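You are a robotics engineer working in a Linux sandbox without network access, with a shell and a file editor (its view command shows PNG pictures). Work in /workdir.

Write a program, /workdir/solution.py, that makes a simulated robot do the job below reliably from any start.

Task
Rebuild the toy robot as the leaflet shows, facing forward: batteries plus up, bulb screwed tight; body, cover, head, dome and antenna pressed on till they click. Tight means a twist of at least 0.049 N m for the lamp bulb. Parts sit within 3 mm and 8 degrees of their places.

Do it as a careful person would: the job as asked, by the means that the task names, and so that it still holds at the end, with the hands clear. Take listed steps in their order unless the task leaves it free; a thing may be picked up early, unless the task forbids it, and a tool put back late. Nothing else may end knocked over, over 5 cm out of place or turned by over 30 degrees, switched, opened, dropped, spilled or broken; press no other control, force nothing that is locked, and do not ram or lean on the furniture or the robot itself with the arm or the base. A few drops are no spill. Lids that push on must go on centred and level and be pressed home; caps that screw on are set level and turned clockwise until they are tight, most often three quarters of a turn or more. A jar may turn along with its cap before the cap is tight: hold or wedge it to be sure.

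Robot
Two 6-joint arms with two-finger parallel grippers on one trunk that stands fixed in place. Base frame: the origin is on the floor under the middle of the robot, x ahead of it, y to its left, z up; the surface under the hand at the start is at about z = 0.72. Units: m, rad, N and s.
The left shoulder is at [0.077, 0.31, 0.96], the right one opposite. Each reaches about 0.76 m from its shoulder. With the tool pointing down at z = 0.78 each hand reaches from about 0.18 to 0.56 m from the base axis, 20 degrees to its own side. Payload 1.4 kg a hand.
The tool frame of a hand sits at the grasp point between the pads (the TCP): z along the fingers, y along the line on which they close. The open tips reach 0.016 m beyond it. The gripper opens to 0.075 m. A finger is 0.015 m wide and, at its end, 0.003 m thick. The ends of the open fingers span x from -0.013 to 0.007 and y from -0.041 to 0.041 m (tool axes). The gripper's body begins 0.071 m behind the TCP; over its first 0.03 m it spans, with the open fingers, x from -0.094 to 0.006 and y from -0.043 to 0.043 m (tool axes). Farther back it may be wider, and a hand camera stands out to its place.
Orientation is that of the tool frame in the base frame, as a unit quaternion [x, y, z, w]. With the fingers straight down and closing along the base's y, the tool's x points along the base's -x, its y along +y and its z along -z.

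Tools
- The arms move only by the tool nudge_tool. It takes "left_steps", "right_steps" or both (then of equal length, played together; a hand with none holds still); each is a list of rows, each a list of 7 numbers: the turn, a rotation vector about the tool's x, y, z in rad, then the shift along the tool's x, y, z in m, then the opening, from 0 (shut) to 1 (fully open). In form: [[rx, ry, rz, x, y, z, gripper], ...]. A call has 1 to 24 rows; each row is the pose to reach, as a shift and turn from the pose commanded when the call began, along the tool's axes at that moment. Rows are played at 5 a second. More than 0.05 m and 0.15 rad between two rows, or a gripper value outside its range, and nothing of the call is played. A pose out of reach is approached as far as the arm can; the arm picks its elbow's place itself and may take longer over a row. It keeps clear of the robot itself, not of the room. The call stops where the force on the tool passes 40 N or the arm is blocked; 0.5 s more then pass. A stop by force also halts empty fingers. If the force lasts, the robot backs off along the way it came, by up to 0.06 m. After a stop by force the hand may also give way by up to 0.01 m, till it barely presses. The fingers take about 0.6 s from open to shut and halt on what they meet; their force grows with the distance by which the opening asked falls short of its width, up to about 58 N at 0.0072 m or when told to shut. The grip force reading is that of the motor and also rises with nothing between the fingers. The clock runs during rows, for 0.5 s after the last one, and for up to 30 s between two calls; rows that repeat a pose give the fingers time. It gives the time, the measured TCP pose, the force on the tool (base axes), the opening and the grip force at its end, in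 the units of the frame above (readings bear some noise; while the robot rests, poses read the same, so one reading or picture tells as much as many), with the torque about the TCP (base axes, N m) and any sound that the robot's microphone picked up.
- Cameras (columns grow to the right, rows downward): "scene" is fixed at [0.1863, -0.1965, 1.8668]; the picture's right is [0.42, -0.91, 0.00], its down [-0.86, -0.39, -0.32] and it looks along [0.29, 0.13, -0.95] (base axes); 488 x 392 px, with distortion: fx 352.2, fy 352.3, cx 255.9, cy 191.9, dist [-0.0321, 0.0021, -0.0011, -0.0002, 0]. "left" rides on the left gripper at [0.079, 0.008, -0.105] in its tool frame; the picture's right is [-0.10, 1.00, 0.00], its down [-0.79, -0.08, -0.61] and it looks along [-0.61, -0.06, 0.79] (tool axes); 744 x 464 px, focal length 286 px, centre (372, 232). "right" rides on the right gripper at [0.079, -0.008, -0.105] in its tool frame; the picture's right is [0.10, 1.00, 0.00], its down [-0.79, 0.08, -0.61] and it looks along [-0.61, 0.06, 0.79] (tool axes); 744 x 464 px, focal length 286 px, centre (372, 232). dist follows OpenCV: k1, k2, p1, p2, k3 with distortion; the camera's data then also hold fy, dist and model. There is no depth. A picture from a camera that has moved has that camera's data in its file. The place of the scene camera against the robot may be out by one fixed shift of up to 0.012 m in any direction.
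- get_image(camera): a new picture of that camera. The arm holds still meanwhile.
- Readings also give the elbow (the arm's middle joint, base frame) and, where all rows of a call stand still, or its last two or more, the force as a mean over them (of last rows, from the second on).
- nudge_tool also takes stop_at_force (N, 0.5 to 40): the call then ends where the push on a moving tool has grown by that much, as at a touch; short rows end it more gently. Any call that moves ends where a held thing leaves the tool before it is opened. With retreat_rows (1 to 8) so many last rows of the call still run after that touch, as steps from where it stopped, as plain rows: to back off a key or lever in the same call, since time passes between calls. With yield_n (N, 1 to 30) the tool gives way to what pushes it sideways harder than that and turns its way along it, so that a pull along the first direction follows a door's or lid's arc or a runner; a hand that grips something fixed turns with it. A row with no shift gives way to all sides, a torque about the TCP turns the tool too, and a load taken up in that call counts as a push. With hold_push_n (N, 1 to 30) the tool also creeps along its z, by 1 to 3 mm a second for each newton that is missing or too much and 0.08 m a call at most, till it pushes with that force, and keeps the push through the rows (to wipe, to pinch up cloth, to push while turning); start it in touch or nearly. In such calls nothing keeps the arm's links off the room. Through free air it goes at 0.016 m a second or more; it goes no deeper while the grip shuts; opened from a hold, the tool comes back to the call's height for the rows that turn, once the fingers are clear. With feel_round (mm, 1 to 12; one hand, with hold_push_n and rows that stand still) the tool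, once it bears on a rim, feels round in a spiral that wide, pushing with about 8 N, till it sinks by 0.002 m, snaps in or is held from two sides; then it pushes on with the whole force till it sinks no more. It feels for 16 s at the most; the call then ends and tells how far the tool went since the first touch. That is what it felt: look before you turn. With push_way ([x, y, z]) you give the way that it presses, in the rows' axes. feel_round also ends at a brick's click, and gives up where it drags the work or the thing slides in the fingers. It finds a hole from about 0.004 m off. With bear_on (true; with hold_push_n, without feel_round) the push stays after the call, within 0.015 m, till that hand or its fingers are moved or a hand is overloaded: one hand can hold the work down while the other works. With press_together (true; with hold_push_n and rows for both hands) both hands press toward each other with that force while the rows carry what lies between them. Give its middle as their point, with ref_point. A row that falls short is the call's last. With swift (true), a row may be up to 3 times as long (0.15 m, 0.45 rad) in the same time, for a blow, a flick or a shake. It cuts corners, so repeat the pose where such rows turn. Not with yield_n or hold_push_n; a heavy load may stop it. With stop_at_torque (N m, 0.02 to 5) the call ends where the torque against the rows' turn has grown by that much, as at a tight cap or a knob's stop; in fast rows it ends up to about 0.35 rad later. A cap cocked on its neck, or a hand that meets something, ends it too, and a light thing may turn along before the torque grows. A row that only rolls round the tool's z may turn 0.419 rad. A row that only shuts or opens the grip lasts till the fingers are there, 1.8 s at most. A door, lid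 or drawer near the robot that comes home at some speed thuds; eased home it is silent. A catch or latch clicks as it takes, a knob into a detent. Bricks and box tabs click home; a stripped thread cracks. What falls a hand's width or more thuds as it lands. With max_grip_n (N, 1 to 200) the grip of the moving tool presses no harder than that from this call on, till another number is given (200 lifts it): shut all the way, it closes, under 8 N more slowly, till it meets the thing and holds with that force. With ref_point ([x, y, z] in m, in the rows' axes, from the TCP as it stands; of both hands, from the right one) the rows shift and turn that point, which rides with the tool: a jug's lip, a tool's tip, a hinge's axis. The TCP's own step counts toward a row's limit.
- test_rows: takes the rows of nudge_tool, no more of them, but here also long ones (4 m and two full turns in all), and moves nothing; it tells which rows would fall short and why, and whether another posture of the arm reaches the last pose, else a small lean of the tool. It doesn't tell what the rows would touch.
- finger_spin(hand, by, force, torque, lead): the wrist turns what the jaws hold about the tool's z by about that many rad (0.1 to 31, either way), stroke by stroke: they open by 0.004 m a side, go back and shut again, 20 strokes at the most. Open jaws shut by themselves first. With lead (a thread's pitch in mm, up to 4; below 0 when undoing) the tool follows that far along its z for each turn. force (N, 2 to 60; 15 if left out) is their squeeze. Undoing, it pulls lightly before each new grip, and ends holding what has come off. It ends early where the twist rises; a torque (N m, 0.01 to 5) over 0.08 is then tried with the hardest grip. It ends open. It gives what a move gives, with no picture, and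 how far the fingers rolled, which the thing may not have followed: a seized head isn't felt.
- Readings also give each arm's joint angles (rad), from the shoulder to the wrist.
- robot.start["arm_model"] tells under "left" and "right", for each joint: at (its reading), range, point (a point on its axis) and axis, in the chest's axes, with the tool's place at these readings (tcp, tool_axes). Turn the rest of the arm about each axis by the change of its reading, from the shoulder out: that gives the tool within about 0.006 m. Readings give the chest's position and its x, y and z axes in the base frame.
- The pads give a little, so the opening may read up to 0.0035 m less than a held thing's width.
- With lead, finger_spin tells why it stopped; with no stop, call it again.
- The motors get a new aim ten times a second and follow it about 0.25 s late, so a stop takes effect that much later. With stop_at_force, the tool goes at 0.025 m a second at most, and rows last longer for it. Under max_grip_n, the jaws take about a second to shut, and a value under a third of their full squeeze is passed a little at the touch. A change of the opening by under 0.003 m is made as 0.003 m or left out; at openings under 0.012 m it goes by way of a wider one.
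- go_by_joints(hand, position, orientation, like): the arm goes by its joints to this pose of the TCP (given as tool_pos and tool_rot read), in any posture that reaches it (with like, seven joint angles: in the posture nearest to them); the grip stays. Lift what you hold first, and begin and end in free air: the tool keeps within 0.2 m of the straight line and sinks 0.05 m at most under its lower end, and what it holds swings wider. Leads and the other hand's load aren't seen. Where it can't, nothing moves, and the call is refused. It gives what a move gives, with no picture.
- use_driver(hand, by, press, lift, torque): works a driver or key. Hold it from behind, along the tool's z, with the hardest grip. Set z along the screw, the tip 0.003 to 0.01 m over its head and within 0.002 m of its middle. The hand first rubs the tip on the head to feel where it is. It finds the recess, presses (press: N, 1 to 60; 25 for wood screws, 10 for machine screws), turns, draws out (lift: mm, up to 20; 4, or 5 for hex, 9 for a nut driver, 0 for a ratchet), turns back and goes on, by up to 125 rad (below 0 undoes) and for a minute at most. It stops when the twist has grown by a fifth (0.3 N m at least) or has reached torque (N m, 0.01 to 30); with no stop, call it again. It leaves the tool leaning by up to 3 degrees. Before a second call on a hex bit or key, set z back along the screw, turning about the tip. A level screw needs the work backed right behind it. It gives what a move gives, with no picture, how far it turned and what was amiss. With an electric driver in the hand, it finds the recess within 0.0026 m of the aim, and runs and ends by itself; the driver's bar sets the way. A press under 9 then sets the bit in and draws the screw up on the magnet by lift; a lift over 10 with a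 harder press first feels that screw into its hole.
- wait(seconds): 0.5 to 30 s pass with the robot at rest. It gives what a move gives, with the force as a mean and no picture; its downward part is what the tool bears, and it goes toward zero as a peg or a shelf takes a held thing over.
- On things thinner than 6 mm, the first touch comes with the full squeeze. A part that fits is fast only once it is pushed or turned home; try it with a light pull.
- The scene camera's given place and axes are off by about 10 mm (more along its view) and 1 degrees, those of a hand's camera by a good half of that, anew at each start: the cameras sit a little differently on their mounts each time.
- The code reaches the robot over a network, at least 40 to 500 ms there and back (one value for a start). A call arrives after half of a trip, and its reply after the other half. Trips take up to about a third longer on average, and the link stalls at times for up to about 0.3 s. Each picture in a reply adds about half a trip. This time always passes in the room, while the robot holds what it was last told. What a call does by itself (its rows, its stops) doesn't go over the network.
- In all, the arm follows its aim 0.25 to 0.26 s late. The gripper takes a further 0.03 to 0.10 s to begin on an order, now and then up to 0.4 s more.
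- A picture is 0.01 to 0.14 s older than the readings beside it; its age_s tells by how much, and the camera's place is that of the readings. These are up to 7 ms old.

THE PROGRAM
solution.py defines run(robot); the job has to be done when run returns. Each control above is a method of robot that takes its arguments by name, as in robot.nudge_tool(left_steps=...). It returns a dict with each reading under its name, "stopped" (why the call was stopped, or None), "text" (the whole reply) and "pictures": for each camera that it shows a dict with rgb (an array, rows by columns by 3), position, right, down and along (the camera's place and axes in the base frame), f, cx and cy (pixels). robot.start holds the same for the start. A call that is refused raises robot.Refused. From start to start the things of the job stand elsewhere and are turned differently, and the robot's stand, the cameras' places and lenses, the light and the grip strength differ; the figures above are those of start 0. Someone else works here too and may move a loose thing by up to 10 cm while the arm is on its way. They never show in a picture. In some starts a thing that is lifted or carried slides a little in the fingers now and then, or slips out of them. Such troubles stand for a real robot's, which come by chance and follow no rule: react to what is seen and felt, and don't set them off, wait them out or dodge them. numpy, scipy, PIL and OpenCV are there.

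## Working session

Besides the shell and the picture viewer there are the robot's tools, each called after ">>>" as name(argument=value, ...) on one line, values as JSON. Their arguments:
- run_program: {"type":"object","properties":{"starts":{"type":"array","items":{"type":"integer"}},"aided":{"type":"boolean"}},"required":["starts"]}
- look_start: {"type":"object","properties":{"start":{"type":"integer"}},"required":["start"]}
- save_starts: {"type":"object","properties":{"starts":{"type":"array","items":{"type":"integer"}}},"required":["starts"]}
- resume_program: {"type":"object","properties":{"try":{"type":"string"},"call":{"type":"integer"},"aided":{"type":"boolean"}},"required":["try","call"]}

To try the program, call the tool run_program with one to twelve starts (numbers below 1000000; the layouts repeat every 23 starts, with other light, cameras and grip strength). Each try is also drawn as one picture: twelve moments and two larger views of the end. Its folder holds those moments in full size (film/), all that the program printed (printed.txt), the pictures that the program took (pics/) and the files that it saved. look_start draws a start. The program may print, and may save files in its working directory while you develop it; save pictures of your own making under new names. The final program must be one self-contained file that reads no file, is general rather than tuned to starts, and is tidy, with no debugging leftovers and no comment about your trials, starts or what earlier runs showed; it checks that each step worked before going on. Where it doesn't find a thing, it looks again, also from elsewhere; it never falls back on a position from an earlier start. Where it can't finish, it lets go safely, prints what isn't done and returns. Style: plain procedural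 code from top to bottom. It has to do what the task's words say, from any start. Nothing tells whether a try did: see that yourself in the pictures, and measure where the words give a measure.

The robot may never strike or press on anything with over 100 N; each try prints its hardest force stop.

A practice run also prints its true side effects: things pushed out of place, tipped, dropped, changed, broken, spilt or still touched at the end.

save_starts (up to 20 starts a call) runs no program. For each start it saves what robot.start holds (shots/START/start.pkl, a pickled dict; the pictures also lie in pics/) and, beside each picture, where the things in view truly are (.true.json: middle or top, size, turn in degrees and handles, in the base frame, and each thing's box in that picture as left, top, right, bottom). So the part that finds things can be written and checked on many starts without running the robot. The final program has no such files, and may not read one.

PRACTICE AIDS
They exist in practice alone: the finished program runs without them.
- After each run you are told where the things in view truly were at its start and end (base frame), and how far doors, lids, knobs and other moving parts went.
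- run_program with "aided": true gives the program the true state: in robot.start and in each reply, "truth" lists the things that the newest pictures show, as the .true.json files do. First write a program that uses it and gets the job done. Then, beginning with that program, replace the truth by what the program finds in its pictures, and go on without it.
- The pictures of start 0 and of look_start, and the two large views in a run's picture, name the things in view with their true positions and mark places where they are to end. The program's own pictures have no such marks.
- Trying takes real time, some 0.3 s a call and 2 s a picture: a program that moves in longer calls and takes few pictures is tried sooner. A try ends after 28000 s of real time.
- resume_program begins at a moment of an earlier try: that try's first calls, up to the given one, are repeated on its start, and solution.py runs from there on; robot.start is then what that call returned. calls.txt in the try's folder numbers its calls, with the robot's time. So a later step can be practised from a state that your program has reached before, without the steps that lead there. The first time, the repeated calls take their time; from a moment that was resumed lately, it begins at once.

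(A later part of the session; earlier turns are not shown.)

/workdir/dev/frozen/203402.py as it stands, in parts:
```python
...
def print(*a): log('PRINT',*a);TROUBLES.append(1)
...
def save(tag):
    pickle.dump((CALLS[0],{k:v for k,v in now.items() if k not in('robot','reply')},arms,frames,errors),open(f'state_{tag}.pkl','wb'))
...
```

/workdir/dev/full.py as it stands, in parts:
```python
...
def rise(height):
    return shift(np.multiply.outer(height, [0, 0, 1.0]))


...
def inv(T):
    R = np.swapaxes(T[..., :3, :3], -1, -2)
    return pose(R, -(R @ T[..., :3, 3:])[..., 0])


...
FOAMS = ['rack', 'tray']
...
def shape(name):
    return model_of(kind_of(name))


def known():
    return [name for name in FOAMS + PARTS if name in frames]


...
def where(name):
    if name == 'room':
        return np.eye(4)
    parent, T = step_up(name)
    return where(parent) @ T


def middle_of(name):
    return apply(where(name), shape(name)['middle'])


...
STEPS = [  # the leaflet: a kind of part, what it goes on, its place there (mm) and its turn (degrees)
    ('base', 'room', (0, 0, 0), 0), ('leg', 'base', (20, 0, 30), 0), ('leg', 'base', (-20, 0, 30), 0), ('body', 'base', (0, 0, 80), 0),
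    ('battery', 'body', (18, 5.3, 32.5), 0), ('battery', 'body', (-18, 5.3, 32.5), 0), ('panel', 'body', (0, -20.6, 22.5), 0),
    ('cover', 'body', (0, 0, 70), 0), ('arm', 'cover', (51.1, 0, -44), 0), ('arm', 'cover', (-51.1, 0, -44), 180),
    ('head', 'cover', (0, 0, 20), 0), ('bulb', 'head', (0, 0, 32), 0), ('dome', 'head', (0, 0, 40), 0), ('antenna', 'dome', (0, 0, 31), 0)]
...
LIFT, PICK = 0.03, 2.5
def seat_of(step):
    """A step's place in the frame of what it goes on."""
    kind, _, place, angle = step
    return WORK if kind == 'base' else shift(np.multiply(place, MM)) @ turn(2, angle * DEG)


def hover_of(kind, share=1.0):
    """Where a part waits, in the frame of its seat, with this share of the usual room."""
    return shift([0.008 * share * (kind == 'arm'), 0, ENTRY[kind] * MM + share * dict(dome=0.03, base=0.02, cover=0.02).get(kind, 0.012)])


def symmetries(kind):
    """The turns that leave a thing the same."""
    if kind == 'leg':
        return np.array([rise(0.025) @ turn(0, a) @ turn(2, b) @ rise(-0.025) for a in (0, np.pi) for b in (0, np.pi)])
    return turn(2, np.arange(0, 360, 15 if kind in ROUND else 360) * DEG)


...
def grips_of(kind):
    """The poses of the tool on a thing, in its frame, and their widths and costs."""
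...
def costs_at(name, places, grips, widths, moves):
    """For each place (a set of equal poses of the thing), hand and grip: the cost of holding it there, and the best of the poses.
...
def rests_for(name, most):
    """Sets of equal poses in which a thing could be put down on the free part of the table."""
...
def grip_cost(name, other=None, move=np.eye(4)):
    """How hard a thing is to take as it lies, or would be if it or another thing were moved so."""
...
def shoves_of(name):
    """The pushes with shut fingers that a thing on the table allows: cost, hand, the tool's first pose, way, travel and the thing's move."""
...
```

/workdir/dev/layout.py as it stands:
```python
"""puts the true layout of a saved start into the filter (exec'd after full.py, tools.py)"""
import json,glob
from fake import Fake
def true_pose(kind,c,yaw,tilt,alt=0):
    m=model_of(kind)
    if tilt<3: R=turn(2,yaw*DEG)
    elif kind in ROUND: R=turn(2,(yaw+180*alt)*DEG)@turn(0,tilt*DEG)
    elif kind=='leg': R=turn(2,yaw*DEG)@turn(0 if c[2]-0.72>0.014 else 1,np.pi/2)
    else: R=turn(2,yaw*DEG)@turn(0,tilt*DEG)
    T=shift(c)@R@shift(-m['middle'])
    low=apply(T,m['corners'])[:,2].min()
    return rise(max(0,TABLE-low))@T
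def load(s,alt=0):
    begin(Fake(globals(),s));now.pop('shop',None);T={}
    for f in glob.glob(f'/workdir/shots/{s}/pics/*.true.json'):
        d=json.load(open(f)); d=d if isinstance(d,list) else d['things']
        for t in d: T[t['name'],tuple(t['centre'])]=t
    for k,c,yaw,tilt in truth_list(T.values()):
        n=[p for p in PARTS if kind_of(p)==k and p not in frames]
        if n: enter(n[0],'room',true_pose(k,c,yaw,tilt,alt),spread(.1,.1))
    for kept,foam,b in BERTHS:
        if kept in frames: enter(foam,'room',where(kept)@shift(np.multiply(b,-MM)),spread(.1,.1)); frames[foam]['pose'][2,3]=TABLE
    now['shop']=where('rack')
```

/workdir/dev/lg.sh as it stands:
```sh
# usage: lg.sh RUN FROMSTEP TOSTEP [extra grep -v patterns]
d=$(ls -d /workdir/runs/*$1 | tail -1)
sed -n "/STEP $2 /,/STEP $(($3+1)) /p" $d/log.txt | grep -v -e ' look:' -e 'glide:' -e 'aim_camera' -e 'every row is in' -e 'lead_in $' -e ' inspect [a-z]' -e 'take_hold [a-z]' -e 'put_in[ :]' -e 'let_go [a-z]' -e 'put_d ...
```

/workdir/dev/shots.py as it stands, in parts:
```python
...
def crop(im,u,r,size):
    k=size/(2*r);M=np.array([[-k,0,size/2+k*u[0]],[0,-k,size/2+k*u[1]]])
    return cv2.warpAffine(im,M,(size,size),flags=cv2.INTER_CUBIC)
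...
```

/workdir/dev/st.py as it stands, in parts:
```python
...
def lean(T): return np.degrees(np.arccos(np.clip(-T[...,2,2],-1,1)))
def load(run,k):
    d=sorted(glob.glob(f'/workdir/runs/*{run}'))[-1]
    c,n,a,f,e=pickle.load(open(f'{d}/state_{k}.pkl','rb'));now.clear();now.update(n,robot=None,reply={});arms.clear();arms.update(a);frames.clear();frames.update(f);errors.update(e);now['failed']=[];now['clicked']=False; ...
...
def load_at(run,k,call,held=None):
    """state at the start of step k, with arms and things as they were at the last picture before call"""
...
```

```bash
cd /workdir; W=160 bash dev/lg.sh 023_start56 3 3 'recover' 'locate' | head -75
```

```text
[169] ======== STEP 3 ('body', 'base', (0, 0, 80), 0)
[172] inspect: body True doubt 1.8 rivals 0 est [588, 46, 762] y139 t90 true [601, 49, 762] y139 t90
[172] plan: body cost 5.4 left w70 lean 53>38 last False to [0.3  0.16 0.76] pad [ 2.  8. 35.]
[179] bring 3 [-0.3 0.3 -0.3 3.7 -5.3 -6.8] > [-1.2 0.4 -0.9 0.1 -0.7 -1.3]
[183] bring 3 [-1.3 0.5 -1.2 -1.1 -2.2 -1.0] > [-1.4 0.0 -0.9 1.0 -0.9 0.3]
[185] bring 2 [-1.4 0.0 -0.9 4.0 -3.6 -2.7] > [-0.1 1.5 -0.2 -0.8 1.0 0.6]
[188] bring 2 [0.2 0.6 -0.0 -1.9 -0.2 -2.3] > [0.3 0.2 0.2 -0.8 -0.9 -1.0]
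[189] take_hold: width 69.6/70.0 force 34.9 off [-0.1 0.3 -0.1 0.7 -0.0 0.6]
[191] check_hold body 0.83 moved [-0.8 0.5 -0.4 -0.3 0.3 0.2] w69.6 est [590, 45, 793] y139 t90 true [604, 49, 792] y139 t90
[191] plan: body cost 4.1 left w70 lean 54>37 last False to [0.3  0.16 0.76] pad [ 3.  9. 35.]
[195] TEXT nudge_tool heard: thud / stopped in row 7 (left hand): the held thing left the tool; the commanded pose is now the measured one
[196] PRINT Trouble: the left arm was stopped (stopped in row 7 (left hand): the held thing left the tool; the commanded pose is now the measured one).
[199] adopt: body q0.88 rivals 0 est [531, -85, 746] y164 t90 true [545, -82, 746] y165 t90
[202] inspect: body True doubt 2.1 rivals 0 est [531, -85, 746] y164 t90 true [545, -82, 746] y165 t90
[202] plan: None
[202] make_way 
[202] way_out: None
[202] make_way: False
[202] PRINT Trouble: the body cannot be gripped as it lies.
[207] inspect: body True doubt 2.1 rivals 0 est [531, -85, 746] y164 t90 true [545, -82, 746] y165 t90
[207] plan: None
[207] make_way 
[207] way_out: None
[207] make_way: False
[207] PRINT Trouble: the body cannot be gripped as it lies.
[212] inspect: body True doubt 2.0 rivals 0 est [531, -85, 746] y164 t90 true [545, -82, 746] y165 t90
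[212] plan: None
[212] make_way 
[212] way_out: None
[212] make_way: False
[212] PRINT Trouble: the body cannot be gripped as it lies.
[217] inspect: body True doubt 2.0 rivals 0 est [531, -85, 746] y164 t90 true [545, -82, 746] y165 t90
[217] plan: None
[217] make_way 
[217] way_out: None
[217] make_way: False
[217] PRINT Trouble: the body cannot be gripped as it lies.
[222] inspect: body True doubt 2.0 rivals 0 est [531, -85, 746] y164 t90 true [545, -82, 746] y165 t90
[222] plan: None
[222] make_way 
[222] way_out: None
[222] make_way: False
[222] PRINT Trouble: the body cannot be gripped as it lies.
[227] inspect: body True doubt 2.0 rivals 0 est [531, -85, 746] y164 t90 true [545, -82, 746] y165 t90
[227] plan: None
[227] make_way 
[227] way_out: None
[227] make_way: False
[227] PRINT Trouble: the body cannot be gripped as it lies.
[232] inspect: body True doubt 2.0 rivals 0 est [531, -85, 746] y164 t90 true [545, -82, 746] y165 t90
[232] plan: None
[232] make_way 
[232] way_out: None
[232] make_way: False
[232] PRINT Trouble: the body cannot be gripped as it lies.
[237] inspect: body True doubt 2.0 rivals 0 est [531, -85, 746] y164 t90 true [545, -82, 746] y165 t90
[237] plan: None
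[237] make_way 
[237] way_out: None
[237] make_way: False
[237] PRINT Trouble: the body cannot be gripped as it lies.
[242] inspect: body True doubt 2.0 rivals 0 est [531, -85, 746] y164 t90 true [545, -82, 746] y165 t90
[242] plan: None
[242] make_way 
[242] way_out: None
[242] make_way: False
[242] PRINT Trouble: the body cannot be gripped as it lies.
[247] inspect: body True doubt 2.0 rivals 0 est [531, -85, 746] y164 t90 true [545, -82, 746] y165 t90
[247] plan: None
[247] make_way 
[247] way_out: None
[247] make_way: False
[247] PRINT Trouble: the body cannot be gripped as it lies.
[252] inspect: body True doubt 2.0 rivals 0 est [531, -85, 746] y164 t90 true [545, -82, 746] y165 t90
[252] plan: None
```

```bash
cd /workdir; export OMP_NUM_THREADS=1 OPENBLAS_NUM_THREADS=1; W=160 bash dev/lg.sh 023_start37 3 3 'recover' 'locate' | head -14;  W=160 bash dev/lg.sh 023_start45 11 11 'recover' 'locate' | head -14; cat dev/see.py; cat dev/plan_view.py | head -40
```

```text
[173] ======== STEP 3 ('body', 'base', (0, 0, 80), 0)
[177] inspect: body True doubt 2.5 rivals 0 est [533, 98, 762] y94 t90 true [553, 108, 762] y93 t90
[177] plan: None
[177] make_way 
[177] way_out: None
[177] make_way: False
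[177] PRINT Trouble: the body cannot be gripped as it lies.
[180] inspect: body True doubt 2.5 rivals 0 est [533, 98, 762] y94 t90 true [553, 108, 762] y93 t90
[180] plan: None
[180] make_way 
[180] way_out: None
[180] make_way: False
[180] PRINT Trouble: the body cannot be gripped as it lies.
[183] inspect: body True doubt 2.4 rivals 0 est [533, 98, 762] y94 t90 true [553, 108, 762] y93 t90
[648] ======== STEP 11 ('bulb', 'head', (0, 0, 32), 0)
[658] inspect: bulb True doubt 2.2 rivals 0 est [662, -326, 727] y166 t89 true [659, -334, 727] y-13 t90
[658] plan: None
[658] make_way 
[658] way_out: None
[658] make_way: False
[658] PRINT Trouble: the bulb cannot be gripped as it lies.
[669] inspect: bulb True doubt 2.1 rivals 0 est [662, -326, 727] y166 t89 true [659, -334, 727] y-13 t90
[669] plan: None
[669] make_way 
[669] way_out: None
[669] make_way: False
[669] PRINT Trouble: the bulb cannot be gripped as it lies.
[678] inspect: bulb True doubt 2.1 rivals 0 est [662, -326, 727] y166 t89 true [659, -334, 727] y-13 t90
"""usage: see.py RUN call[:name[:half]] ...   pictures with the model drawn in (env RAW=1: none; COLS)"""
exec(open('/workdir/dev/full.py').read());exec(open('/workdir/dev/tools.py').read())
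import glob
d=glob.glob(f'/workdir/runs/*{sys.argv[1]}')[-1];REC,SNAP=pickle.load(open(d+'/rec.pkl','rb'))
calls=[r[0] for r in REC if r[1]=='get_image'];files=sorted(glob.glob(d+'/pics/*.png'),key=lambda f:int(os.path.basename(f).split('_')[0]))[-len(calls):]
ims=[]
for a in sys.argv[2:]:
    a=a.split(':');c=int(a[0]);c=max(k for k in SNAP if k<=c);rgb=cv2.imread(files[calls.index(c)])[:,:,::-1]
    h,view,W,widths,r=SNAP[c];frames.clear()
    for n,T in W.items():
        if n not in SIDE: frames[n]=dict(on='room',pose=T,misses=0,trust=1)
    for x in SIDE: arms[x]=dict(width=widths[x])
    where=lambda n:W[n]
    half=int(a[2]) if len(a)>2 else 70;zoom=1 if len(a)<2 else 240/half
    im=np.ascontiguousarray(cv2.resize(rgb,None,fx=zoom,fy=zoom,interpolation=cv2.INTER_CUBIC)[::-1,::-1]) if os.environ.get('RAW') else overlay(rgb,view,h,None,zoom)
    if len(a)>1:
        n,*z=a[1].replace('_',' ').split('@');p=apply(W[n],np.array([0,0,float(z[0])*MM]) if z else shape(n)['middle'])
        u=(view['size']-1-project(view,apply(inv(W[h+' camera']),p)[None])[0])*zoom
        im=cv2.warpAffine(im,np.array([[1,0,240-u[0]],[0,1,240-u[1]]]),(480,480))
    ims.append(lab(im,f'{c} {h}'))
mont(ims,int(os.environ.get('COLS',2 if ims[0].shape[1]>500 else 3)))
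exec(open('/workdir/dev/full.py').read());exec(open('/workdir/dev/tools.py').read());exec(open('/workdir/dev/layout.py').read())
COL=dict(any=(90,90,90),grey=(170,170,170),dark=(40,40,40),red=(220,40,40),teal=(0,140,150),orange=(255,150,0),yellow=(230,230,0),green=(0,170,0),cream=(240,230,190),steel=(120,120,160),glass=(150,210,255),stripe=(60,60,60))
def draw(title,S=620):
    im=np.full((int(.56*S),int(1.14*S),3),235,np.uint8)
    px=lambda p:np.round(np.c_[(0.5-p[:,1])*S,(0.8-p[:,0])*S]*8).astype(np.int32)
    for y in(.3,-.3):
        for r in(.5,.665): cv2.circle(im,tuple(px(np.array([[.06,y]]))[0].tolist()),int(r*S*8),(200,200,200),1,cv2.LINE_AA,3)
    L=[(apply(where(n),c),p['colour']) for n in known() for p,c in [(p,p['points']) for p in part_pieces()[kind_of(n)] if 'points' in p]]
    L+=[(apply(now['shop'],p['points'])*[1,1,0],'cream') for p in part_pieces()['shop']]
    for c,col in sorted(L,key=lambda a:a[0][:,2].max()):
        h=cv2.convexHull(px(c));cv2.fillConvexPoly(im,h,COL[col],cv2.LINE_AA,3)
    for n in ['body']:
        if n in frames:
            T=where(n);cv2.arrowedLine(im,*[tuple(p.tolist()) for p in px(apply(T,np.array([[0,0,0.0],[0,0,.07]])))],(0,0,0),1,cv2.LINE_AA,3)
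            cv2.arrowedLine(im,*[tuple(p.tolist()) for p in px(apply(T,np.array([[0,0,0.035],[0,-.04,.035]])))],(255,255,0),1,cv2.LINE_AA,3)
    return lab(im,title)
if __name__=='__main__':
    ims=[]
    for s in map(int,sys.argv[1:]): load(s);ims.append(draw(str(s)))
    mont(ims,2)
```

```bash
cd /workdir; python - <<'E'
from PIL import Image
ims=[Image.open(f'runs/023_start{s}/film.png') for s in (56,37,45)]
W=Image.new('RGB',(1280,1200))
for i,im in enumerate(ims): W.paste(im.crop((0,600,1280,1000)),(0,400*i))
W.save('tmp/m.png')
E
```

```text
(no output)
```

View /workdir/tmp/m.png

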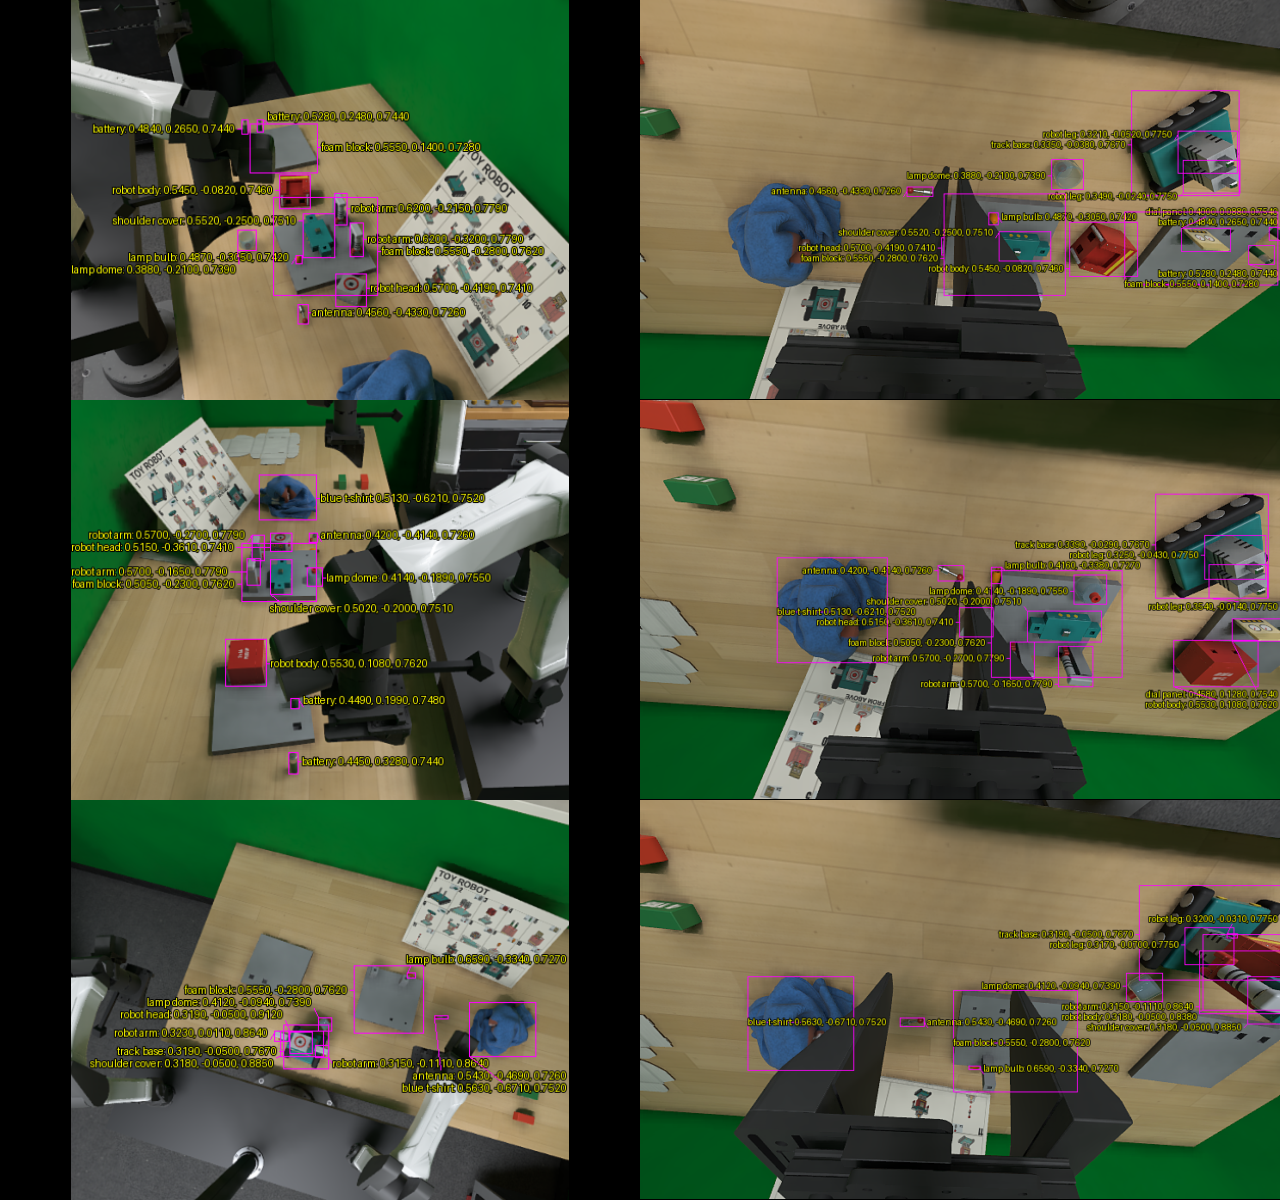

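```bash
cd /workdir; export OMP_NUM_THREADS=1 OPENBLAS_NUM_THREADS=1; cat dev/t_plan.py; cat dev/layout.py; cat > tmp/a.py <<'E'
exec(open('dev/st.py').read())
for run,k,call,name in (('023_start37',3,177,'body'),('023_start56',3,202,'body'),('023_start45',11,658,'bulb')):
    load_at(run,k,call)
    T=where(name);print(run,np.round(middle_of(name)*1e3),'x',T[:3,0].round(2),'y',T[:3,1].round(2),'z',T[:3,2].round(2))
    print(' grip',grip_cost(name))
    near=[o for o in known() if o!=name and np.linalg.norm(middle_of(o)-middle_of(name))<0.13+shape(o)['radius']]
    print(' without',[(o,np.round(middle_of(o)*1e3).tolist(),round(float(grip_cost(name,o,rise(1.))),1)) for o in near])
    print(' lifted',grip_cost(name,name,rise(.1)))
    print(' shoves',[(round(float(s[0]),1),s[1],s[3][:2].round(1).tolist(),round(float(grip_cost(name,name,s[5])),1)) for s in shoves_of(name)])
    for f in FOAMS:
        if f in near: print(' shoves',f,[(round(float(s[0]),1),s[1][0],s[3][:2].round(1).tolist(),round(float(grip_cost(name,f,s[5])),1)) for s in shoves_of(f)])
E
python tmp/a.py
```

```text
exec(compile(open('/workdir/dev/full.py').read(),'/workdir/dev/full.py','exec'));exec(open('/workdir/dev/tools.py').read());exec(open('/workdir/dev/layout.py').read())
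def lean(T): return np.degrees(np.arccos(-T[2,2]))
if os.environ.get('YAW'): WORK=shift(WORK[:3,3])@turn(2,float(os.environ['YAW'])*DEG)
only=os.environ.get('ONLY')
for s in map(int,sys.argv[1:]):
    load(s);[frames[n].update(pose=shift([float(os.environ.get('DX',0)),0,0])@where(n)) for n in known()];ch=np.random.default_rng(0);t0=time.process_time();out=[];done=set()
    for step in STEPS:
        names=[n for n in known() if kind_of(n)==step[0] and n not in done]
        if not names:
            n=[p for p in PARTS if kind_of(p)==step[0] and p not in frames][0];enter(n,'room',np.eye(4),spread(1,1));names=[n];out.append('-')
        elif not only or step[0] in only:
            P=[(plan(n,step),n) for n in names];P=[p for p in P if p[0]];o=''
            for k in range(4):
                if P: break
                n=names[0];w=way_out(n)
                if not w: break
                if w[1]: frames[w[0]]['pose']=w[1][5]@where(w[0]);frames[w[0]]['shoved']=frames[w[0]].get('shoved',0)+w[1][3]*0.02;o+=f"PUSH {w[0]} {w[1][1][0]} c{w[1][0]:.1f} l{lean(w[1][2]):.0f} {np.round(w[1][3][:2],1)} {w[1][4]*1e3:.0f}mm "
                else:
                    p=plan(w[0],None);o+=f"PARK {w[0]} "
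                    if p: frames[w[0]]['pose']=p['target']
                P=[p for p in [(plan(n,step),n)] if p[0]]
            if not P: n=names[0];o+='NONE'
            else:
                p,n=min(P,key=lambda p:p[0]['cost']);o+=f"{p['cost']:.1f}"
                for k in range(5):
                    o+=f" {p['hand'][0]}{p['width']*1e3:.0f}:{lean(where(n)@p['turn']@p['grip']):.0f}>{lean(p['target']@p['grip']):.0f}"
                    if p['last']: break
                    frames[n]['pose']=p['target'];p=plan(n,step)
                    if not p: o+=' LOST';break
            out.append(f'{step[0][:4]} {o}')
        else: n=names[0]
        done.add(n);frames[n]['step']=step;frames[n]['pose']=where(step[1])@seat_of(step)
    print(s,'cpu%.0f'%(time.process_time()-t0),' | '.join(out),flush=True)
"""puts the true layout of a saved start into the filter (exec'd after full.py, tools.py)"""
import json,glob
from fake import Fake
def true_pose(kind,c,yaw,tilt,alt=0):
    m=model_of(kind)
    if tilt<3: R=turn(2,yaw*DEG)
    elif kind in ROUND: R=turn(2,(yaw+180*alt)*DEG)@turn(0,tilt*DEG)
    elif kind=='leg': R=turn(2,yaw*DEG)@turn(0 if c[2]-0.72>0.014 else 1,np.pi/2)
    else: R=turn(2,yaw*DEG)@turn(0,tilt*DEG)
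    T=shift(c)@R@shift(-m['middle'])
    low=apply(T,m['corners'])[:,2].min()
    return rise(max(0,TABLE-low))@T
def load(s,alt=0):
    begin(Fake(globals(),s));now.pop('shop',None);T={}
    for f in glob.glob(f'/workdir/shots/{s}/pics/*.true.json'):
        d=json.load(open(f)); d=d if isinstance(d,list) else d['things']
        for t in d: T[t['name'],tuple(t['centre'])]=t
    for k,c,yaw,tilt in truth_list(T.values()):
        n=[p for p in PARTS if kind_of(p)==k and p not in frames]
        if n: enter(n[0],'room',true_pose(k,c,yaw,tilt,alt),spread(.1,.1))
    for kept,foam,b in BERTHS:
        if kept in frames: enter(foam,'room',where(kept)@shift(np.multiply(b,-MM)),spread(.1,.1)); frames[foam]['pose'][2,3]=TABLE
    now['shop']=where('rack')
023_start37 [533.  98. 762.] x [-0.06  1.   -0.  ] y [0.01 0.   1.  ] z [ 1.    0.06 -0.01]
 grip 0.567559190094471
 without [('tray', [494.0, 177.0, 728.0], 0.6), ('battery 1', [427.0, 188.0, 749.0], 0.6), ('panel', [437.0, 116.0, 755.0], 0.6)]
 lifted 0.7683801352977753
 shoves [(0.0, 'left', [0.1, -1.0], 0.6), (0.0, 'left', [0.1, -1.0], 0.7), (0.0, 'left', [0.1, -1.0], 0.6), (0.0, 'left', [0.1, -1.0], 0.7), (0.0, 'left', [0.1, -1.0], 0.5), (0.1, 'left', [0.1, -1.0], 0.5), (0.1, 'left', [1.0, 0.1], 0.6), (0.1, 'left', [1.0, 0.1], 0.7), (0.1, 'left', [1.0, 0.1], 0.7), (0.1, 'left', [1.0, 0.1], 0.8), (0.1, 'left', [1.0, 0.1], 0.8), (0.1, 'left', [1.0, 0.1], 1.3), (0.1, 'left', [-0.1, 1.0], 0.5), (0.1, 'left', [-0.1, 1.0], 0.5), (0.1, 'left', [-0.1, 1.0], 0.5), (0.1, 'left', [-0.1, 1.0], 0.5), (0.1, 'left', [-0.1, 1.0], 0.5), (0.1, 'left', [-0.1, 1.0], 0.9), (0.9, 'left', [-1.0, -0.1], 0.5), (0.9, 'left', [-1.0, -0.1], 0.5), (inf, 'left', [-1.0, -0.1], 0.5), (inf, 'left', [-1.0, -0.1], 0.9), (inf, 'left', [-1.0, -0.1], 0.5), (inf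, 'left', [-1.0, -0.1], 0.5)]
 shoves tray [(0.0, 'l', [0.1, -1.0], 0.6), (0.0, 'l', [0.1, -1.0], 0.6), (0.0, 'l', [0.1, -1.0], 0.6), (0.0, 'l', [1.0, 0.1], 0.6), (0.0, 'l', [1.0, 0.1], 0.6), (0.0, 'l', [1.0, 0.1], 0.6), (inf, 'l', [-0.1, 1.0], 0.6), (inf, 'l', [-0.1, 1.0], 0.6), (0.2, 'l', [-0.1, 1.0], 0.6), (0.5, 'l', [-1.0, -0.1], 0.6), (1.0, 'l', [-1.0, -0.1], 0.6), (inf, 'l', [-1.0, -0.1], 0.6)]
023_start56 [531. -85. 746.] x [-0.96  0.27 -0.  ] y [ 0. -0. -1.] z [-0.27 -0.96  0.  ]
 grip 0.7668038204312324
 without [('rack', [540.0, -283.0, 763.0], 0.8), ('tray', [542.0, 138.0, 727.0], 0.8), ('base', [322.0, -40.0, 767.0], 0.8), ('cover', [538.0, -253.0, 751.0], 0.8), ('arm 1', [605.0, -218.0, 780.0], 0.8)]
 lifted 0.6502054035663605
 shoves [(0.1, 'left', [1.0, -0.3], 0.8), (0.1, 'right', [1.0, -0.3], 0.9), (0.1, 'left', [1.0, -0.3], 0.8), (0.1, 'left', [1.0, -0.3], 0.9), (0.1, 'left', [1.0, -0.3], 0.8), (0.1, 'left', [1.0, -0.3], 0.9), (0.0, 'right', [0.3, 1.0], 0.8), (0.1, 'right', [0.3, 1.0], 0.8), (0.0, 'right', [0.3, 1.0], 0.8), (0.1, 'right', [0.3, 1.0], 0.9), (0.0, 'right', [0.3, 1.0], 0.9), (0.0, 'right', [0.3, 1.0], 1.0), (inf, 'left', [-1.0, 0.3], 0.7), (inf, 'left', [-1.0, 0.3], 0.7), (inf, 'left', [-1.0, 0.3], 0.7), (inf, 'left', [-1.0, 0.3], 0.7), (0.5, 'right', [-1.0, 0.3], 0.8), (0.5, 'right', [-1.0, 0.3], 0.7), (0.1, 'left', [-0.3, -1.0], 0.8), (0.1, 'left', [-0.3, -1.0], 0.8), (0.1, 'left', [-0.3, -1.0], 0.7), (0.1, 'left', [-0.3, -1.0], 0.7), (0.4, 'left', [-0.3, -1.0], 0.7), (0.4, 'left', [-0.3, -1.0], 0.7)]
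 shoves rack [(0.3, 'r', [1.0, -0.0], 0.8), (0.0, 'r', [1.0, -0.0], 0.8), (0.0, 'r', [1.0, -0.0], 0.8), (inf, 'l', [0.0, 1.0], 0.8), (inf, 'l', [0.0, 1.0], 0.8), (0.1, 'r', [0.0, 1.0], 0.8), (inf, 'l', [-1.0, 0.0], 0.8), (inf, 'l', [-1.0, 0.0], 0.8), (inf, 'l', [-1.0, 0.0], 0.8), (0.2, 'r', [-0.0, -1.0], 0.8), (inf, 'l', [-0.0, -1.0], 0.8), (0.8, 'r', [-0.0, -1.0], 0.8)]
 shoves tray [(0.0, 'l', [1.0, -0.0], 0.8), (0.0, 'l', [1.0, -0.0], 0.8), (0.0, 'l', [1.0, -0.0], 0.8), (1.1, 'l', [0.0, 1.0], 0.8), (0.2, 'r', [0.0, 1.0], 0.8), (inf, 'l', [-1.0, 0.0], 0.8), (inf, 'l', [-1.0, 0.0], 0.8), (inf, 'l', [-1.0, 0.0], 0.8), (inf, 'l', [-0.0, -1.0], 0.8), (0.0, 'l', [-0.0, -1.0], 0.8), (0.0, 'l', [-0.0, -1.0], 0.8)]
023_start45 [ 662. -326.  727.] x [-0.96  0.23 -0.13] y [-0.12  0.02  0.99] z [0.23 0.97 0.01]
 grip inf
 without [('rack', [559.0, -273.0, 762.0], 2.8)]
 lifted 0.14646825194358826
 shoves [(inf, 'left', [1.0, -0.2], inf), (inf, 'left', [1.0, -0.2], inf), (inf, 'left', [1.0, -0.2], inf), (inf, 'left', [1.0, -0.2], inf), (inf, 'left', [1.0, -0.2], inf), (inf, 'left', [1.0, -0.2], inf), (inf, 'left', [0.2, 1.0], inf), (inf, 'left', [0.2, 1.0], inf), (inf, 'left', [0.2, 1.0], inf), (inf, 'left', [0.2, 1.0], inf), (inf, 'left', [-0.2, -1.0], inf), (inf, 'left', [-0.2, -1.0], inf)]
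 shoves rack [(0.0, 'r', [0.0, -1.0], inf), (0.0, 'r', [0.0, -1.0], inf), (0.1, 'r', [0.0, -1.0], inf), (0.1, 'r', [-0.0, 1.0], inf), (0.0, 'r', [-0.0, 1.0], inf), (0.0, 'r', [-0.0, 1.0], inf), (inf, 'l', [-1.0, -0.0], inf), (inf, 'l', [-1.0, -0.0], inf), (inf, 'l', [-1.0, -0.0], inf)]
```

```bash
cd /workdir; export OMP_NUM_THREADS=1 OPENBLAS_NUM_THREADS=1; grep -n -A12 -e 'def lying' -e 'def headings' src/*.py | cut -d- -f3- | head -40; cat > tmp/a.py <<'E'
exec(open('dev/st.py').read())
for run,k,call,name in (('023_start37',3,177,'body'),('023_start56',3,202,'body'),('023_start56',3,172,'body')):
    load_at(run,k,call)
    kind='body';step=STEPS[3]
    grips,widths,extra=grips_of(kind)
    places=rests_for(name,5);print(run,len(places),np.unique(places[:,0,:2,3].round(1),axis=0).tolist())
    start=costs_at(name,(where(name)@symmetries(kind))[None],grips,widths,[rise(LIFT)])[0][0]
    for h in range(2):
        ok=np.flatnonzero(np.isfinite(start[h]));print(' start',h,len(ok),np.unique(widths[ok]),np.unique(lean(where(name)@grips[ok]).round(-1)))
    seat=where('base')@seat_of(step)
    end=costs_at(name,seat[None,None],grips,widths,[seat@hover_of(kind)@inv(seat)])[0][0];print(' end',np.isfinite(end).sum(1))
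    cost=costs_at(name,places,grips,widths,[rise(LIFT)])[0];ok=np.isfinite(cost)
    way=np.array([np.abs(p[0,2,:3]).argmax()*np.sign(p[0,2,:3].sum()) +0.1*np.sign(p[0,2,:3].sum()) for p in places]).round(1)
    S=np.isfinite(start)
    for i in range(4):
        R=(ok&S).any((1,2));print('  fwd',i,{w:int(R[way==w].sum()) for w in np.unique(way)},'seat',(S&np.isfinite(end)).sum());S=S|ok[R].any(0)
    S=np.isfinite(end)
    for i in range(4):
        R=(ok&S).any((1,2));print('  back',i,{w:int(R[way==w].sum()) for w in np.unique(way)});S=S|ok[R].any(0)
E
python tmp/a.py | sed 's/np.float64//g'
```

```text
src/g_sight.py:21:def lying(kind, way):
    """The pose of a thing that lies in this way on the ground, with its middle over the origin."""
    R, model = turn(way[0], way[1] * DEG), model_of(kind)
    return shift(-np.r_[apply(R, model['middle'])[:2], apply(R, model['corners'])[:, 2].min()]) @ R


src/g_sight.py:27:def headings(kind, way, step):
    whole = step if kind in ROUND and way[1] % 180 == 0 else 180 if kind == 'leg' else 360
    return turn(2, np.arange(0, whole, step) * DEG)


@functools.cache
def lookalikes(kind):
    """The turns of a thing that change its looks only in details."""
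    cube = [pose(R, np.zeros(3)) for R in np.round(Rotation.create_group('O').as_matrix())]
    turns = dict(head=cube, body=[R for R in cube if R[1, 1]], leg=[turn(2, np.pi / 2)], battery=[turn(0, np.pi)],
                 bulb=[turn(0, np.pi)], rack=[], tray=[], dome=[], antenna=[]).get(kind, [turn(2, np.pi)])
    centre = shift(dict(head=(0, 0, 0.02), body=(0, 0, 0.035), arm=(0.0223, 0, 0)).get(kind, model_of(kind)['middle'] * [0, 0, 1]))
    return [centre @ R @ inv(centre) for R in turns if angle_of(R) > 0.1]Traceback (most recent call last):
  File "/workdir/tmp/a.py", line 6, in <module>
    places=rests_for(name,5);print(run,len(places),np.unique(places[:,0,:2,3].round(1),axis=0).tolist())
                                                             ~~~~~~^^^^^^^^^^
IndexError: too many indices for array: array is 1-dimensional, but 4 were indexed
```

```bash
cd /workdir; export OMP_NUM_THREADS=1 OPENBLAS_NUM_THREADS=1; sed -i "s/(('023_start37',3,177,'body'),/(/" tmp/a.py; python tmp/a.py | sed 's/np.float64//g'; python - <<'E'
import json,glob
for s in range(0,23):
    T={}
    for f in glob.glob(f'/workdir/shots/{s}/pics/*.true.json'):
        d=json.load(open(f)); d=d if isinstance(d,list) else d['things']
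        for t in d: T[t['name']]=t
    print(s,[k for k in T if 'table' in k or 'bench' in k], end=' ')
E
```

```text
023_start56 320 [[0.3, -0.5], [0.3, -0.4], [0.3, -0.3], [0.3, 0.1], [0.3, 0.2], [0.4, -0.5], [0.4, -0.4], [0.4, -0.3], [0.4, -0.1], [0.4, 0.1], [0.4, 0.2], [0.5, -0.1], [0.5, -0.0]]
 start 0 2 [0.07] [30.]
 start 1 9 [0.07] [20. 30.]
 end [188  73]
  fwd 0 {(-0.1): 0, (0.1): 0, (1.1): 0, (2.1): 0} seat 0
  fwd 1 {(-0.1): 0, (0.1): 0, (1.1): 0, (2.1): 0} seat 0
  fwd 2 {(-0.1): 0, (0.1): 0, (1.1): 0, (2.1): 0} seat 0
  fwd 3 {(-0.1): 0, (0.1): 0, (1.1): 0, (2.1): 0} seat 0
  back 0 {(-0.1): 36, (0.1): 27, (1.1): 0, (2.1): 72}
  back 1 {(-0.1): 80, (0.1): 80, (1.1): 74, (2.1): 80}
  back 2 {(-0.1): 80, (0.1): 80, (1.1): 80, (2.1): 80}
  back 3 {(-0.1): 80, (0.1): 80, (1.1): 80, (2.1): 80}
023_start56 320 [[0.3, -0.5], [0.3, -0.4], [0.3, -0.3], [0.3, 0.1], [0.3, 0.2], [0.4, -0.5], [0.4, -0.4], [0.4, -0.3], [0.4, -0.1], [0.4, 0.1], [0.4, 0.2], [0.5, -0.1], [0.5, -0.0]]
 start 0 26 [0.07] [20. 30. 40. 50. 60.]
 start 1 0 [] []
 end [189  73]
  fwd 0 {(-0.1): 0, (0.1): 18, (1.1): 28, (2.1): 0} seat 0
  fwd 1 {(-0.1): 49, (0.1): 80, (1.1): 80, (2.1): 59} seat 20
  fwd 2 {(-0.1): 80, (0.1): 80, (1.1): 80, (2.1): 80} seat 262
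  fwd 3 {(-0.1): 80, (0.1): 80, (1.1): 80, (2.1): 80} seat 262
  back 0 {(-0.1): 36, (0.1): 27, (1.1): 0, (2.1): 72}
  back 1 {(-0.1): 80, (0.1): 80, (1.1): 74, (2.1): 80}
  back 2 {(-0.1): 80, (0.1): 80, (1.1): 80, (2.1): 80}
  back 3 {(-0.1): 80, (0.1): 80, (1.1): 80, (2.1): 80}
0 [] 1 [] 2 [] 3 [] 4 [] 5 [] 6 [] 7 [] 8 [] 9 [] 10 [] 11 [] 12 [] 13 [] 14 [] 15 [] 16 [] 17 [] 18 [] 19 [] 20 [] 21 [] 22 [] 
```

```bash
cd /workdir; grep -h "Trouble" runs/023_start*/log.txt | sed 's/^\[[^]]*\] *//' | sort | uniq -c | sort -rn; grep -l "left the tool" runs/02[123]_start*/log.txt; grep -h -B3 "heard: thud" runs/02[23]_start*/log.txt | grep -e check_hold -e thud | cut -c1-120 | head -30; sed -n 1,20p src/g_sight.py
```

```text
     48 PRINT Trouble: the arm cannot be gripped as it lies.
     23 PRINT Trouble: the body cannot be gripped as it lies.
     12 PRINT Trouble: the bulb cannot be gripped as it lies.
      4 PRINT Trouble: no hand can turn the bulb.
      2 PRINT Trouble: the right arm has no clear way.
      1 PRINT Trouble: the leg sits another way in the jaws.
      1 PRINT Trouble: the left arm was stopped (stopped in row 7 (left hand): the held thing left the tool; the commanded pose is now the measured one).
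      1 PRINT Trouble: the left arm was stopped (stopped in row 5 (left hand): the held thing left the tool; the commanded pose is now the measured one).
      1 PRINT Trouble: the left arm was stopped (out of reach).
      1 PRINT Trouble: the jaws did not shut squarely on the body.
      1 PRINT Trouble: the fingers did not get round the panel.
      1 PRINT Trouble: the fingers did not get round the body.
      1 PRINT Trouble: the bulb is not in its seat.
      1 PRINT Trouble: the body has moved.
runs/022_start17/log.txt
runs/022_start20/log.txt
runs/022_start9/log.txt
runs/023_start47/log.txt
runs/023_start56/log.txt
[715 1352s]  TEXT nudge_tool heard: thud / stops so far: 2
[195 333s]  TEXT nudge_tool heard: thud / stopped in row 7 (left hand): the held thing left the tool; the commanded pose


# ---------------------------------------------------------------- Seeing where things are

UP, X, Y = (0, 0), 0, 1
WAYS = dict(  # how each kind of thing may lie: an axis, and the degrees by which it is turned about that
    rack=[UP], tray=[UP], base=[UP], body=[(X, 90), (Y, 90), (Y, -90), UP, (X, -90)], cover=[UP, (X, 90), (X, -90)],
    head=[UP, (X, 90), (X, -90), (Y, 90), (Y, -90), (X, 180)], arm=[UP, (X, 90), (X, -90), (Y, 90)],
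    panel=[UP, (X, 90), (X, -90)], leg=[UP, (X, 90), (Y, 90)], battery=[UP, (X, 90)], dome=[UP, (X, 90), (X, 137), (X, 180)],
    bulb=[UP, (X, 90)], antenna=[(X, 90)])
TELLS = [  # a colour that gives a kind away, the least and most of it that shows (square mm), and the score that a fit must reach
    ('base', 'teal', 2500, 12000, 0.62), ('body', 'red', 1500, 10000, 0.62), ('cover', 'teal', 1500, 9000, 0.6), ('head', 'red', 25, 800, 0.61),
    ('arm', 'red', 50, 900, 0.63), ('panel', 'cream', 400, 3500, 0.55), ('leg', 'stripe', 50, 1200, 0.65), ('battery', 'green', 80, 800, 0.65),
    ('dome', 'red', 60, 330, 0.62), ('dome', 'glass', 500, 2500, 0.63), ('bulb', 'orange', 70, 450, 0.5), ('antenna', 'red', 40, 220, 0.56)]
BERTHS = [  # where a kind is kept on its foam (mm)
    ('cover', 'rack', (-30, -3, 16)), ('arm', 'rack', (-75, 65, 21)), ('arm', 'rack', (30, 65, 21)), ('panel', 'tray', (52, -65, 3.5))]
ROUND = ('battery', 'bulb', 'dome', 'antenna')
FOUND, SURE = 0.62, 0.75
```

```bash
cd /workdir; for s in 30 36 37 38 41 42 45 47 54 58 62; do grep -B2 "Trouble" runs/023_start$s/log.txt | grep -v -e 'cannot be gripped' -e 'way_out: None' -e 'make_way: False' -e '^--' | sed -e 's/ [0-9]*s\] */] /' | cut -c1-150 | sed "s/^/$s /"; done
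```

```text
30 [668] look_at_toy: off [-0.2 -1.6 0.0 0.8 0.2 3.8] s0.76 doubt 1.30
30 [668] screw_tight 
30 [668] PRINT Trouble: no hand can turn the bulb.
30 [672] look_at_toy: off [-0.2 -1.6 0.0 0.8 0.1 3.8] s0.00 doubt 1.30
30 [672] screw_tight 
30 [672] PRINT Trouble: no hand can turn the bulb.
30 [674] look_at_toy: off [-0.2 -1.6 0.0 0.8 0.1 3.9] s0.00 doubt 1.30
30 [674] screw_tight 
30 [674] PRINT Trouble: no hand can turn the bulb.
30 [676] look_at_toy: off [-0.2 -1.6 0.0 0.8 0.1 3.9] s0.00 doubt 1.30
30 [676] screw_tight 
30 [676] PRINT Trouble: no hand can turn the bulb.
30 [678] look: r base=0.84 leg 1=0.75 arm 1=0.68 | l cover=0.62 arm 2=0.56 head=0.72
30 [678] look_at_toy: off [-0.3 -1.5 0.0 0.8 0.1 3.9] s0.00 doubt 1.29
30 [678] PRINT Trouble: the bulb is not in its seat.
37 [165] let_go leg 2
37 [168] TEXT nudge_tool left hand out of reach, approached as far as the arm can: row 10 (row 10: the arm would meet the other arm; short by 0.004 m and
37 [169] PRINT Trouble: the left arm was stopped (out of reach).
38 [227] adopt: body q0.79 rivals 0 est [316, 152, 759] y-64 t90 true [314, 145, 759] y47 t90
38 [227] look: l body=0.16
38 [227] PRINT Trouble: the body has moved.
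38 [400] glide: [0.6 1.1 0.1 -3.4 2.3 -7.6] F[-5.3, 1.7, 0.5]
38 [401] look: l panel=0.77 tray=0.92
38 [401] PRINT Trouble: the fingers did not get round the panel.
41 [215] glide: [-0.4 0.9 -0.1 -2.5 0.9 -5.3] F[-4.5, -2.7, -0.2]
41 [217] bring 2 [-0.4 0.9 -0.1 -2.5 0.9 -5.3] > [-0.2 0.7 0.5 -2.2 1.2 -2.5]
41 [219] PRINT Trouble: the jaws did not shut squarely on the body.
41 [525] put_in arm 1
41 [526] TEXT test_rows every row is in reach
41 [527] PRINT Trouble: the right arm has no clear way.
42 [146] try_poses leg 1 27 moved [1.1 8.7 0.2 2.2 -0.1 -7.2]
42 [146] look: l leg 1=0.75
42 [146] PRINT Trouble: the leg sits another way in the jaws.
45 [229] glide: [-0.1 0.5 -0.3 -1.0 -2.4 0.2] F[2.9, 0.7, -0.7]
45 [230] look: r body=0.90 tray=0.88
45 [230] PRINT Trouble: the fingers did not get round the body.
47 [347] TEXT test_rows every row is in reach
47 [348] TEXT nudge_tool stopped in row 5 (left hand): the held thing left the tool; the commanded pose is now the measured one
47 [349] PRINT Trouble: the left arm was stopped (stopped in row 5 (left hand): the held thing left the tool; the commanded pose is now the measured one)
62 [481] put_in arm 1
62 [482] TEXT test_rows every row is in reach
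62 [483] PRINT Trouble: the right arm has no clear way.
```

```bash
cd /workdir; export OMP_NUM_THREADS=1 OPENBLAS_NUM_THREADS=1; W=150 bash dev/lg.sh 023_start30 11 11 'recover' 'locate' | awk -F'[][]' '$2>=650 && $2<=730' | head -64
```

```text
[653] bring 4 [0.3 0.5 -0.0 0.4 -0.4 -0.9] > [0.2 0.4 0.0 0.5 0.1 1.3]
[654] dip: 6.9 z 929.6 F[-0.2, 0.0, 2.1]
[656] off [0.4 -0.2 0.0 -0.1 -0.1 7.2] s0.71 doubt 0.59
[657] press: 2.0 at [321.1 -37.9 926.6] lean 89.7 F[-0.4, -0.3, 2.5]
[660] off [0.2 0.2 0.0 -0.2 0.6 3.9] s0.70 doubt 0.58
[660] lead_in: True
[660] lower_in 
[663] off [1.0 -0.7 0.0 0.7 0.7 3.7] s0.73 doubt 0.57
[663] lower_in: True
[666] let_go: est [322, -39, 941] y-93 t1 true [317, -38, 941] y95 t1
[666] finish 
[668] off [-0.2 -1.6 0.0 0.8 0.2 3.8] s0.76 doubt 1.30
[668] screw_tight 
[668] PRINT Trouble: no hand can turn the bulb.
[670] finish 
[672] off [-0.2 -1.6 0.0 0.8 0.1 3.8] s0.00 doubt 1.30
[672] screw_tight 
[672] PRINT Trouble: no hand can turn the bulb.
[672] finish 
[674] off [-0.2 -1.6 0.0 0.8 0.1 3.9] s0.00 doubt 1.30
[674] screw_tight 
[674] PRINT Trouble: no hand can turn the bulb.
[674] finish 
[676] off [-0.2 -1.6 0.0 0.8 0.1 3.9] s0.00 doubt 1.30
[676] screw_tight 
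[676] PRINT Trouble: no hand can turn the bulb.
[676] finish 
[678] off [-0.3 -1.5 0.0 0.8 0.1 3.9] s0.00 doubt 1.29
[678] PRINT Trouble: the bulb is not in its seat.
[681] inspect: bulb True doubt 2.1 rivals 0 est [321, -38, 941] y-93 t2 true [317, -38, 941] y95 t1
[681] plan: bulb cost 1.4 right w15 lean 13>14 last True to [ 0.32 -0.04  0.92] pad [-0.  0. 30.]
[689] bring 1 [0.2 -0.6 0.6 2.8 1.0 -11.2] > [-0.1 -0.1 0.1 -0.4 -0.3 0.5]
[691] take_hold: width 14.0/14.6 force 12.3 off [0.0 0.2 -0.0 0.5 -0.0 -0.6]
[693] check_hold bulb 0.70 moved [0.4 -1.5 -0.1 -0.4 0.0 -0.0] w14.0 est [321, -37, 971] y118 t0 true [316, -37, 971] y95 t1
[693] plan: bulb cost 0.6 right w14 lean 14>12 last True to [ 0.32 -0.04  0.92] pad [-0. -0. 30.]
[696] check_hold bulb 0.71 moved [-0.0 -0.7 0.0 -0.1 0.0 0.1] w14.0 est [322, -36, 956] y-93 t1 true [315, -35, 956] y80 t1
[701] off [0.2 0.6 0.0 -2.1 -1.2 19.9] s0.77 doubt 0.41
[705] bring 4 [-0.6 0.3 -0.6 0.8 -2.1 -7.9] > [0.6 -0.1 -0.4 -0.1 -0.0 1.6]
[707] off [-0.3 -0.7 0.0 0.5 0.5 10.2] s0.75 doubt 0.36
[710] bring 3 [0.7 -0.3 -0.3 -0.5 0.6 0.1] > [0.6 -0.4 0.0 -0.0 0.0 -0.0]
[711] dip: 8.2 z 927.4 F[-1.6, -0.8, -0.1]
[713] off [-0.9 -1.0 0.0 0.1 0.1 4.3] s0.76 doubt 0.37
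[713] lead_in: True
[713] lower_in 
[716] off [0.1 0.2 0.0 0.3 -0.3 4.2] s0.76 doubt 0.36
[716] lower_in: True
[719] let_go: est [320, -39, 942] y-93 t1 true [316, -38, 941] y79 t0
[719] finish 
[721] off [1.0 0.6 0.0 -0.0 -0.0 4.2] s0.82 doubt 0.49
[721] screw_tight 
[728] bring 1 [-1.0 1.0 -0.2 -1.5 -4.1 -12.5] > [-0.1 0.1 0.2 -0.2 0.0 0.6]
[730] bring 1 [-0.2 0.2 0.2 -0.9 -0.5 -1.5] > [-0.1 0.1 0.2 -0.7 0.1 -0.2]
```

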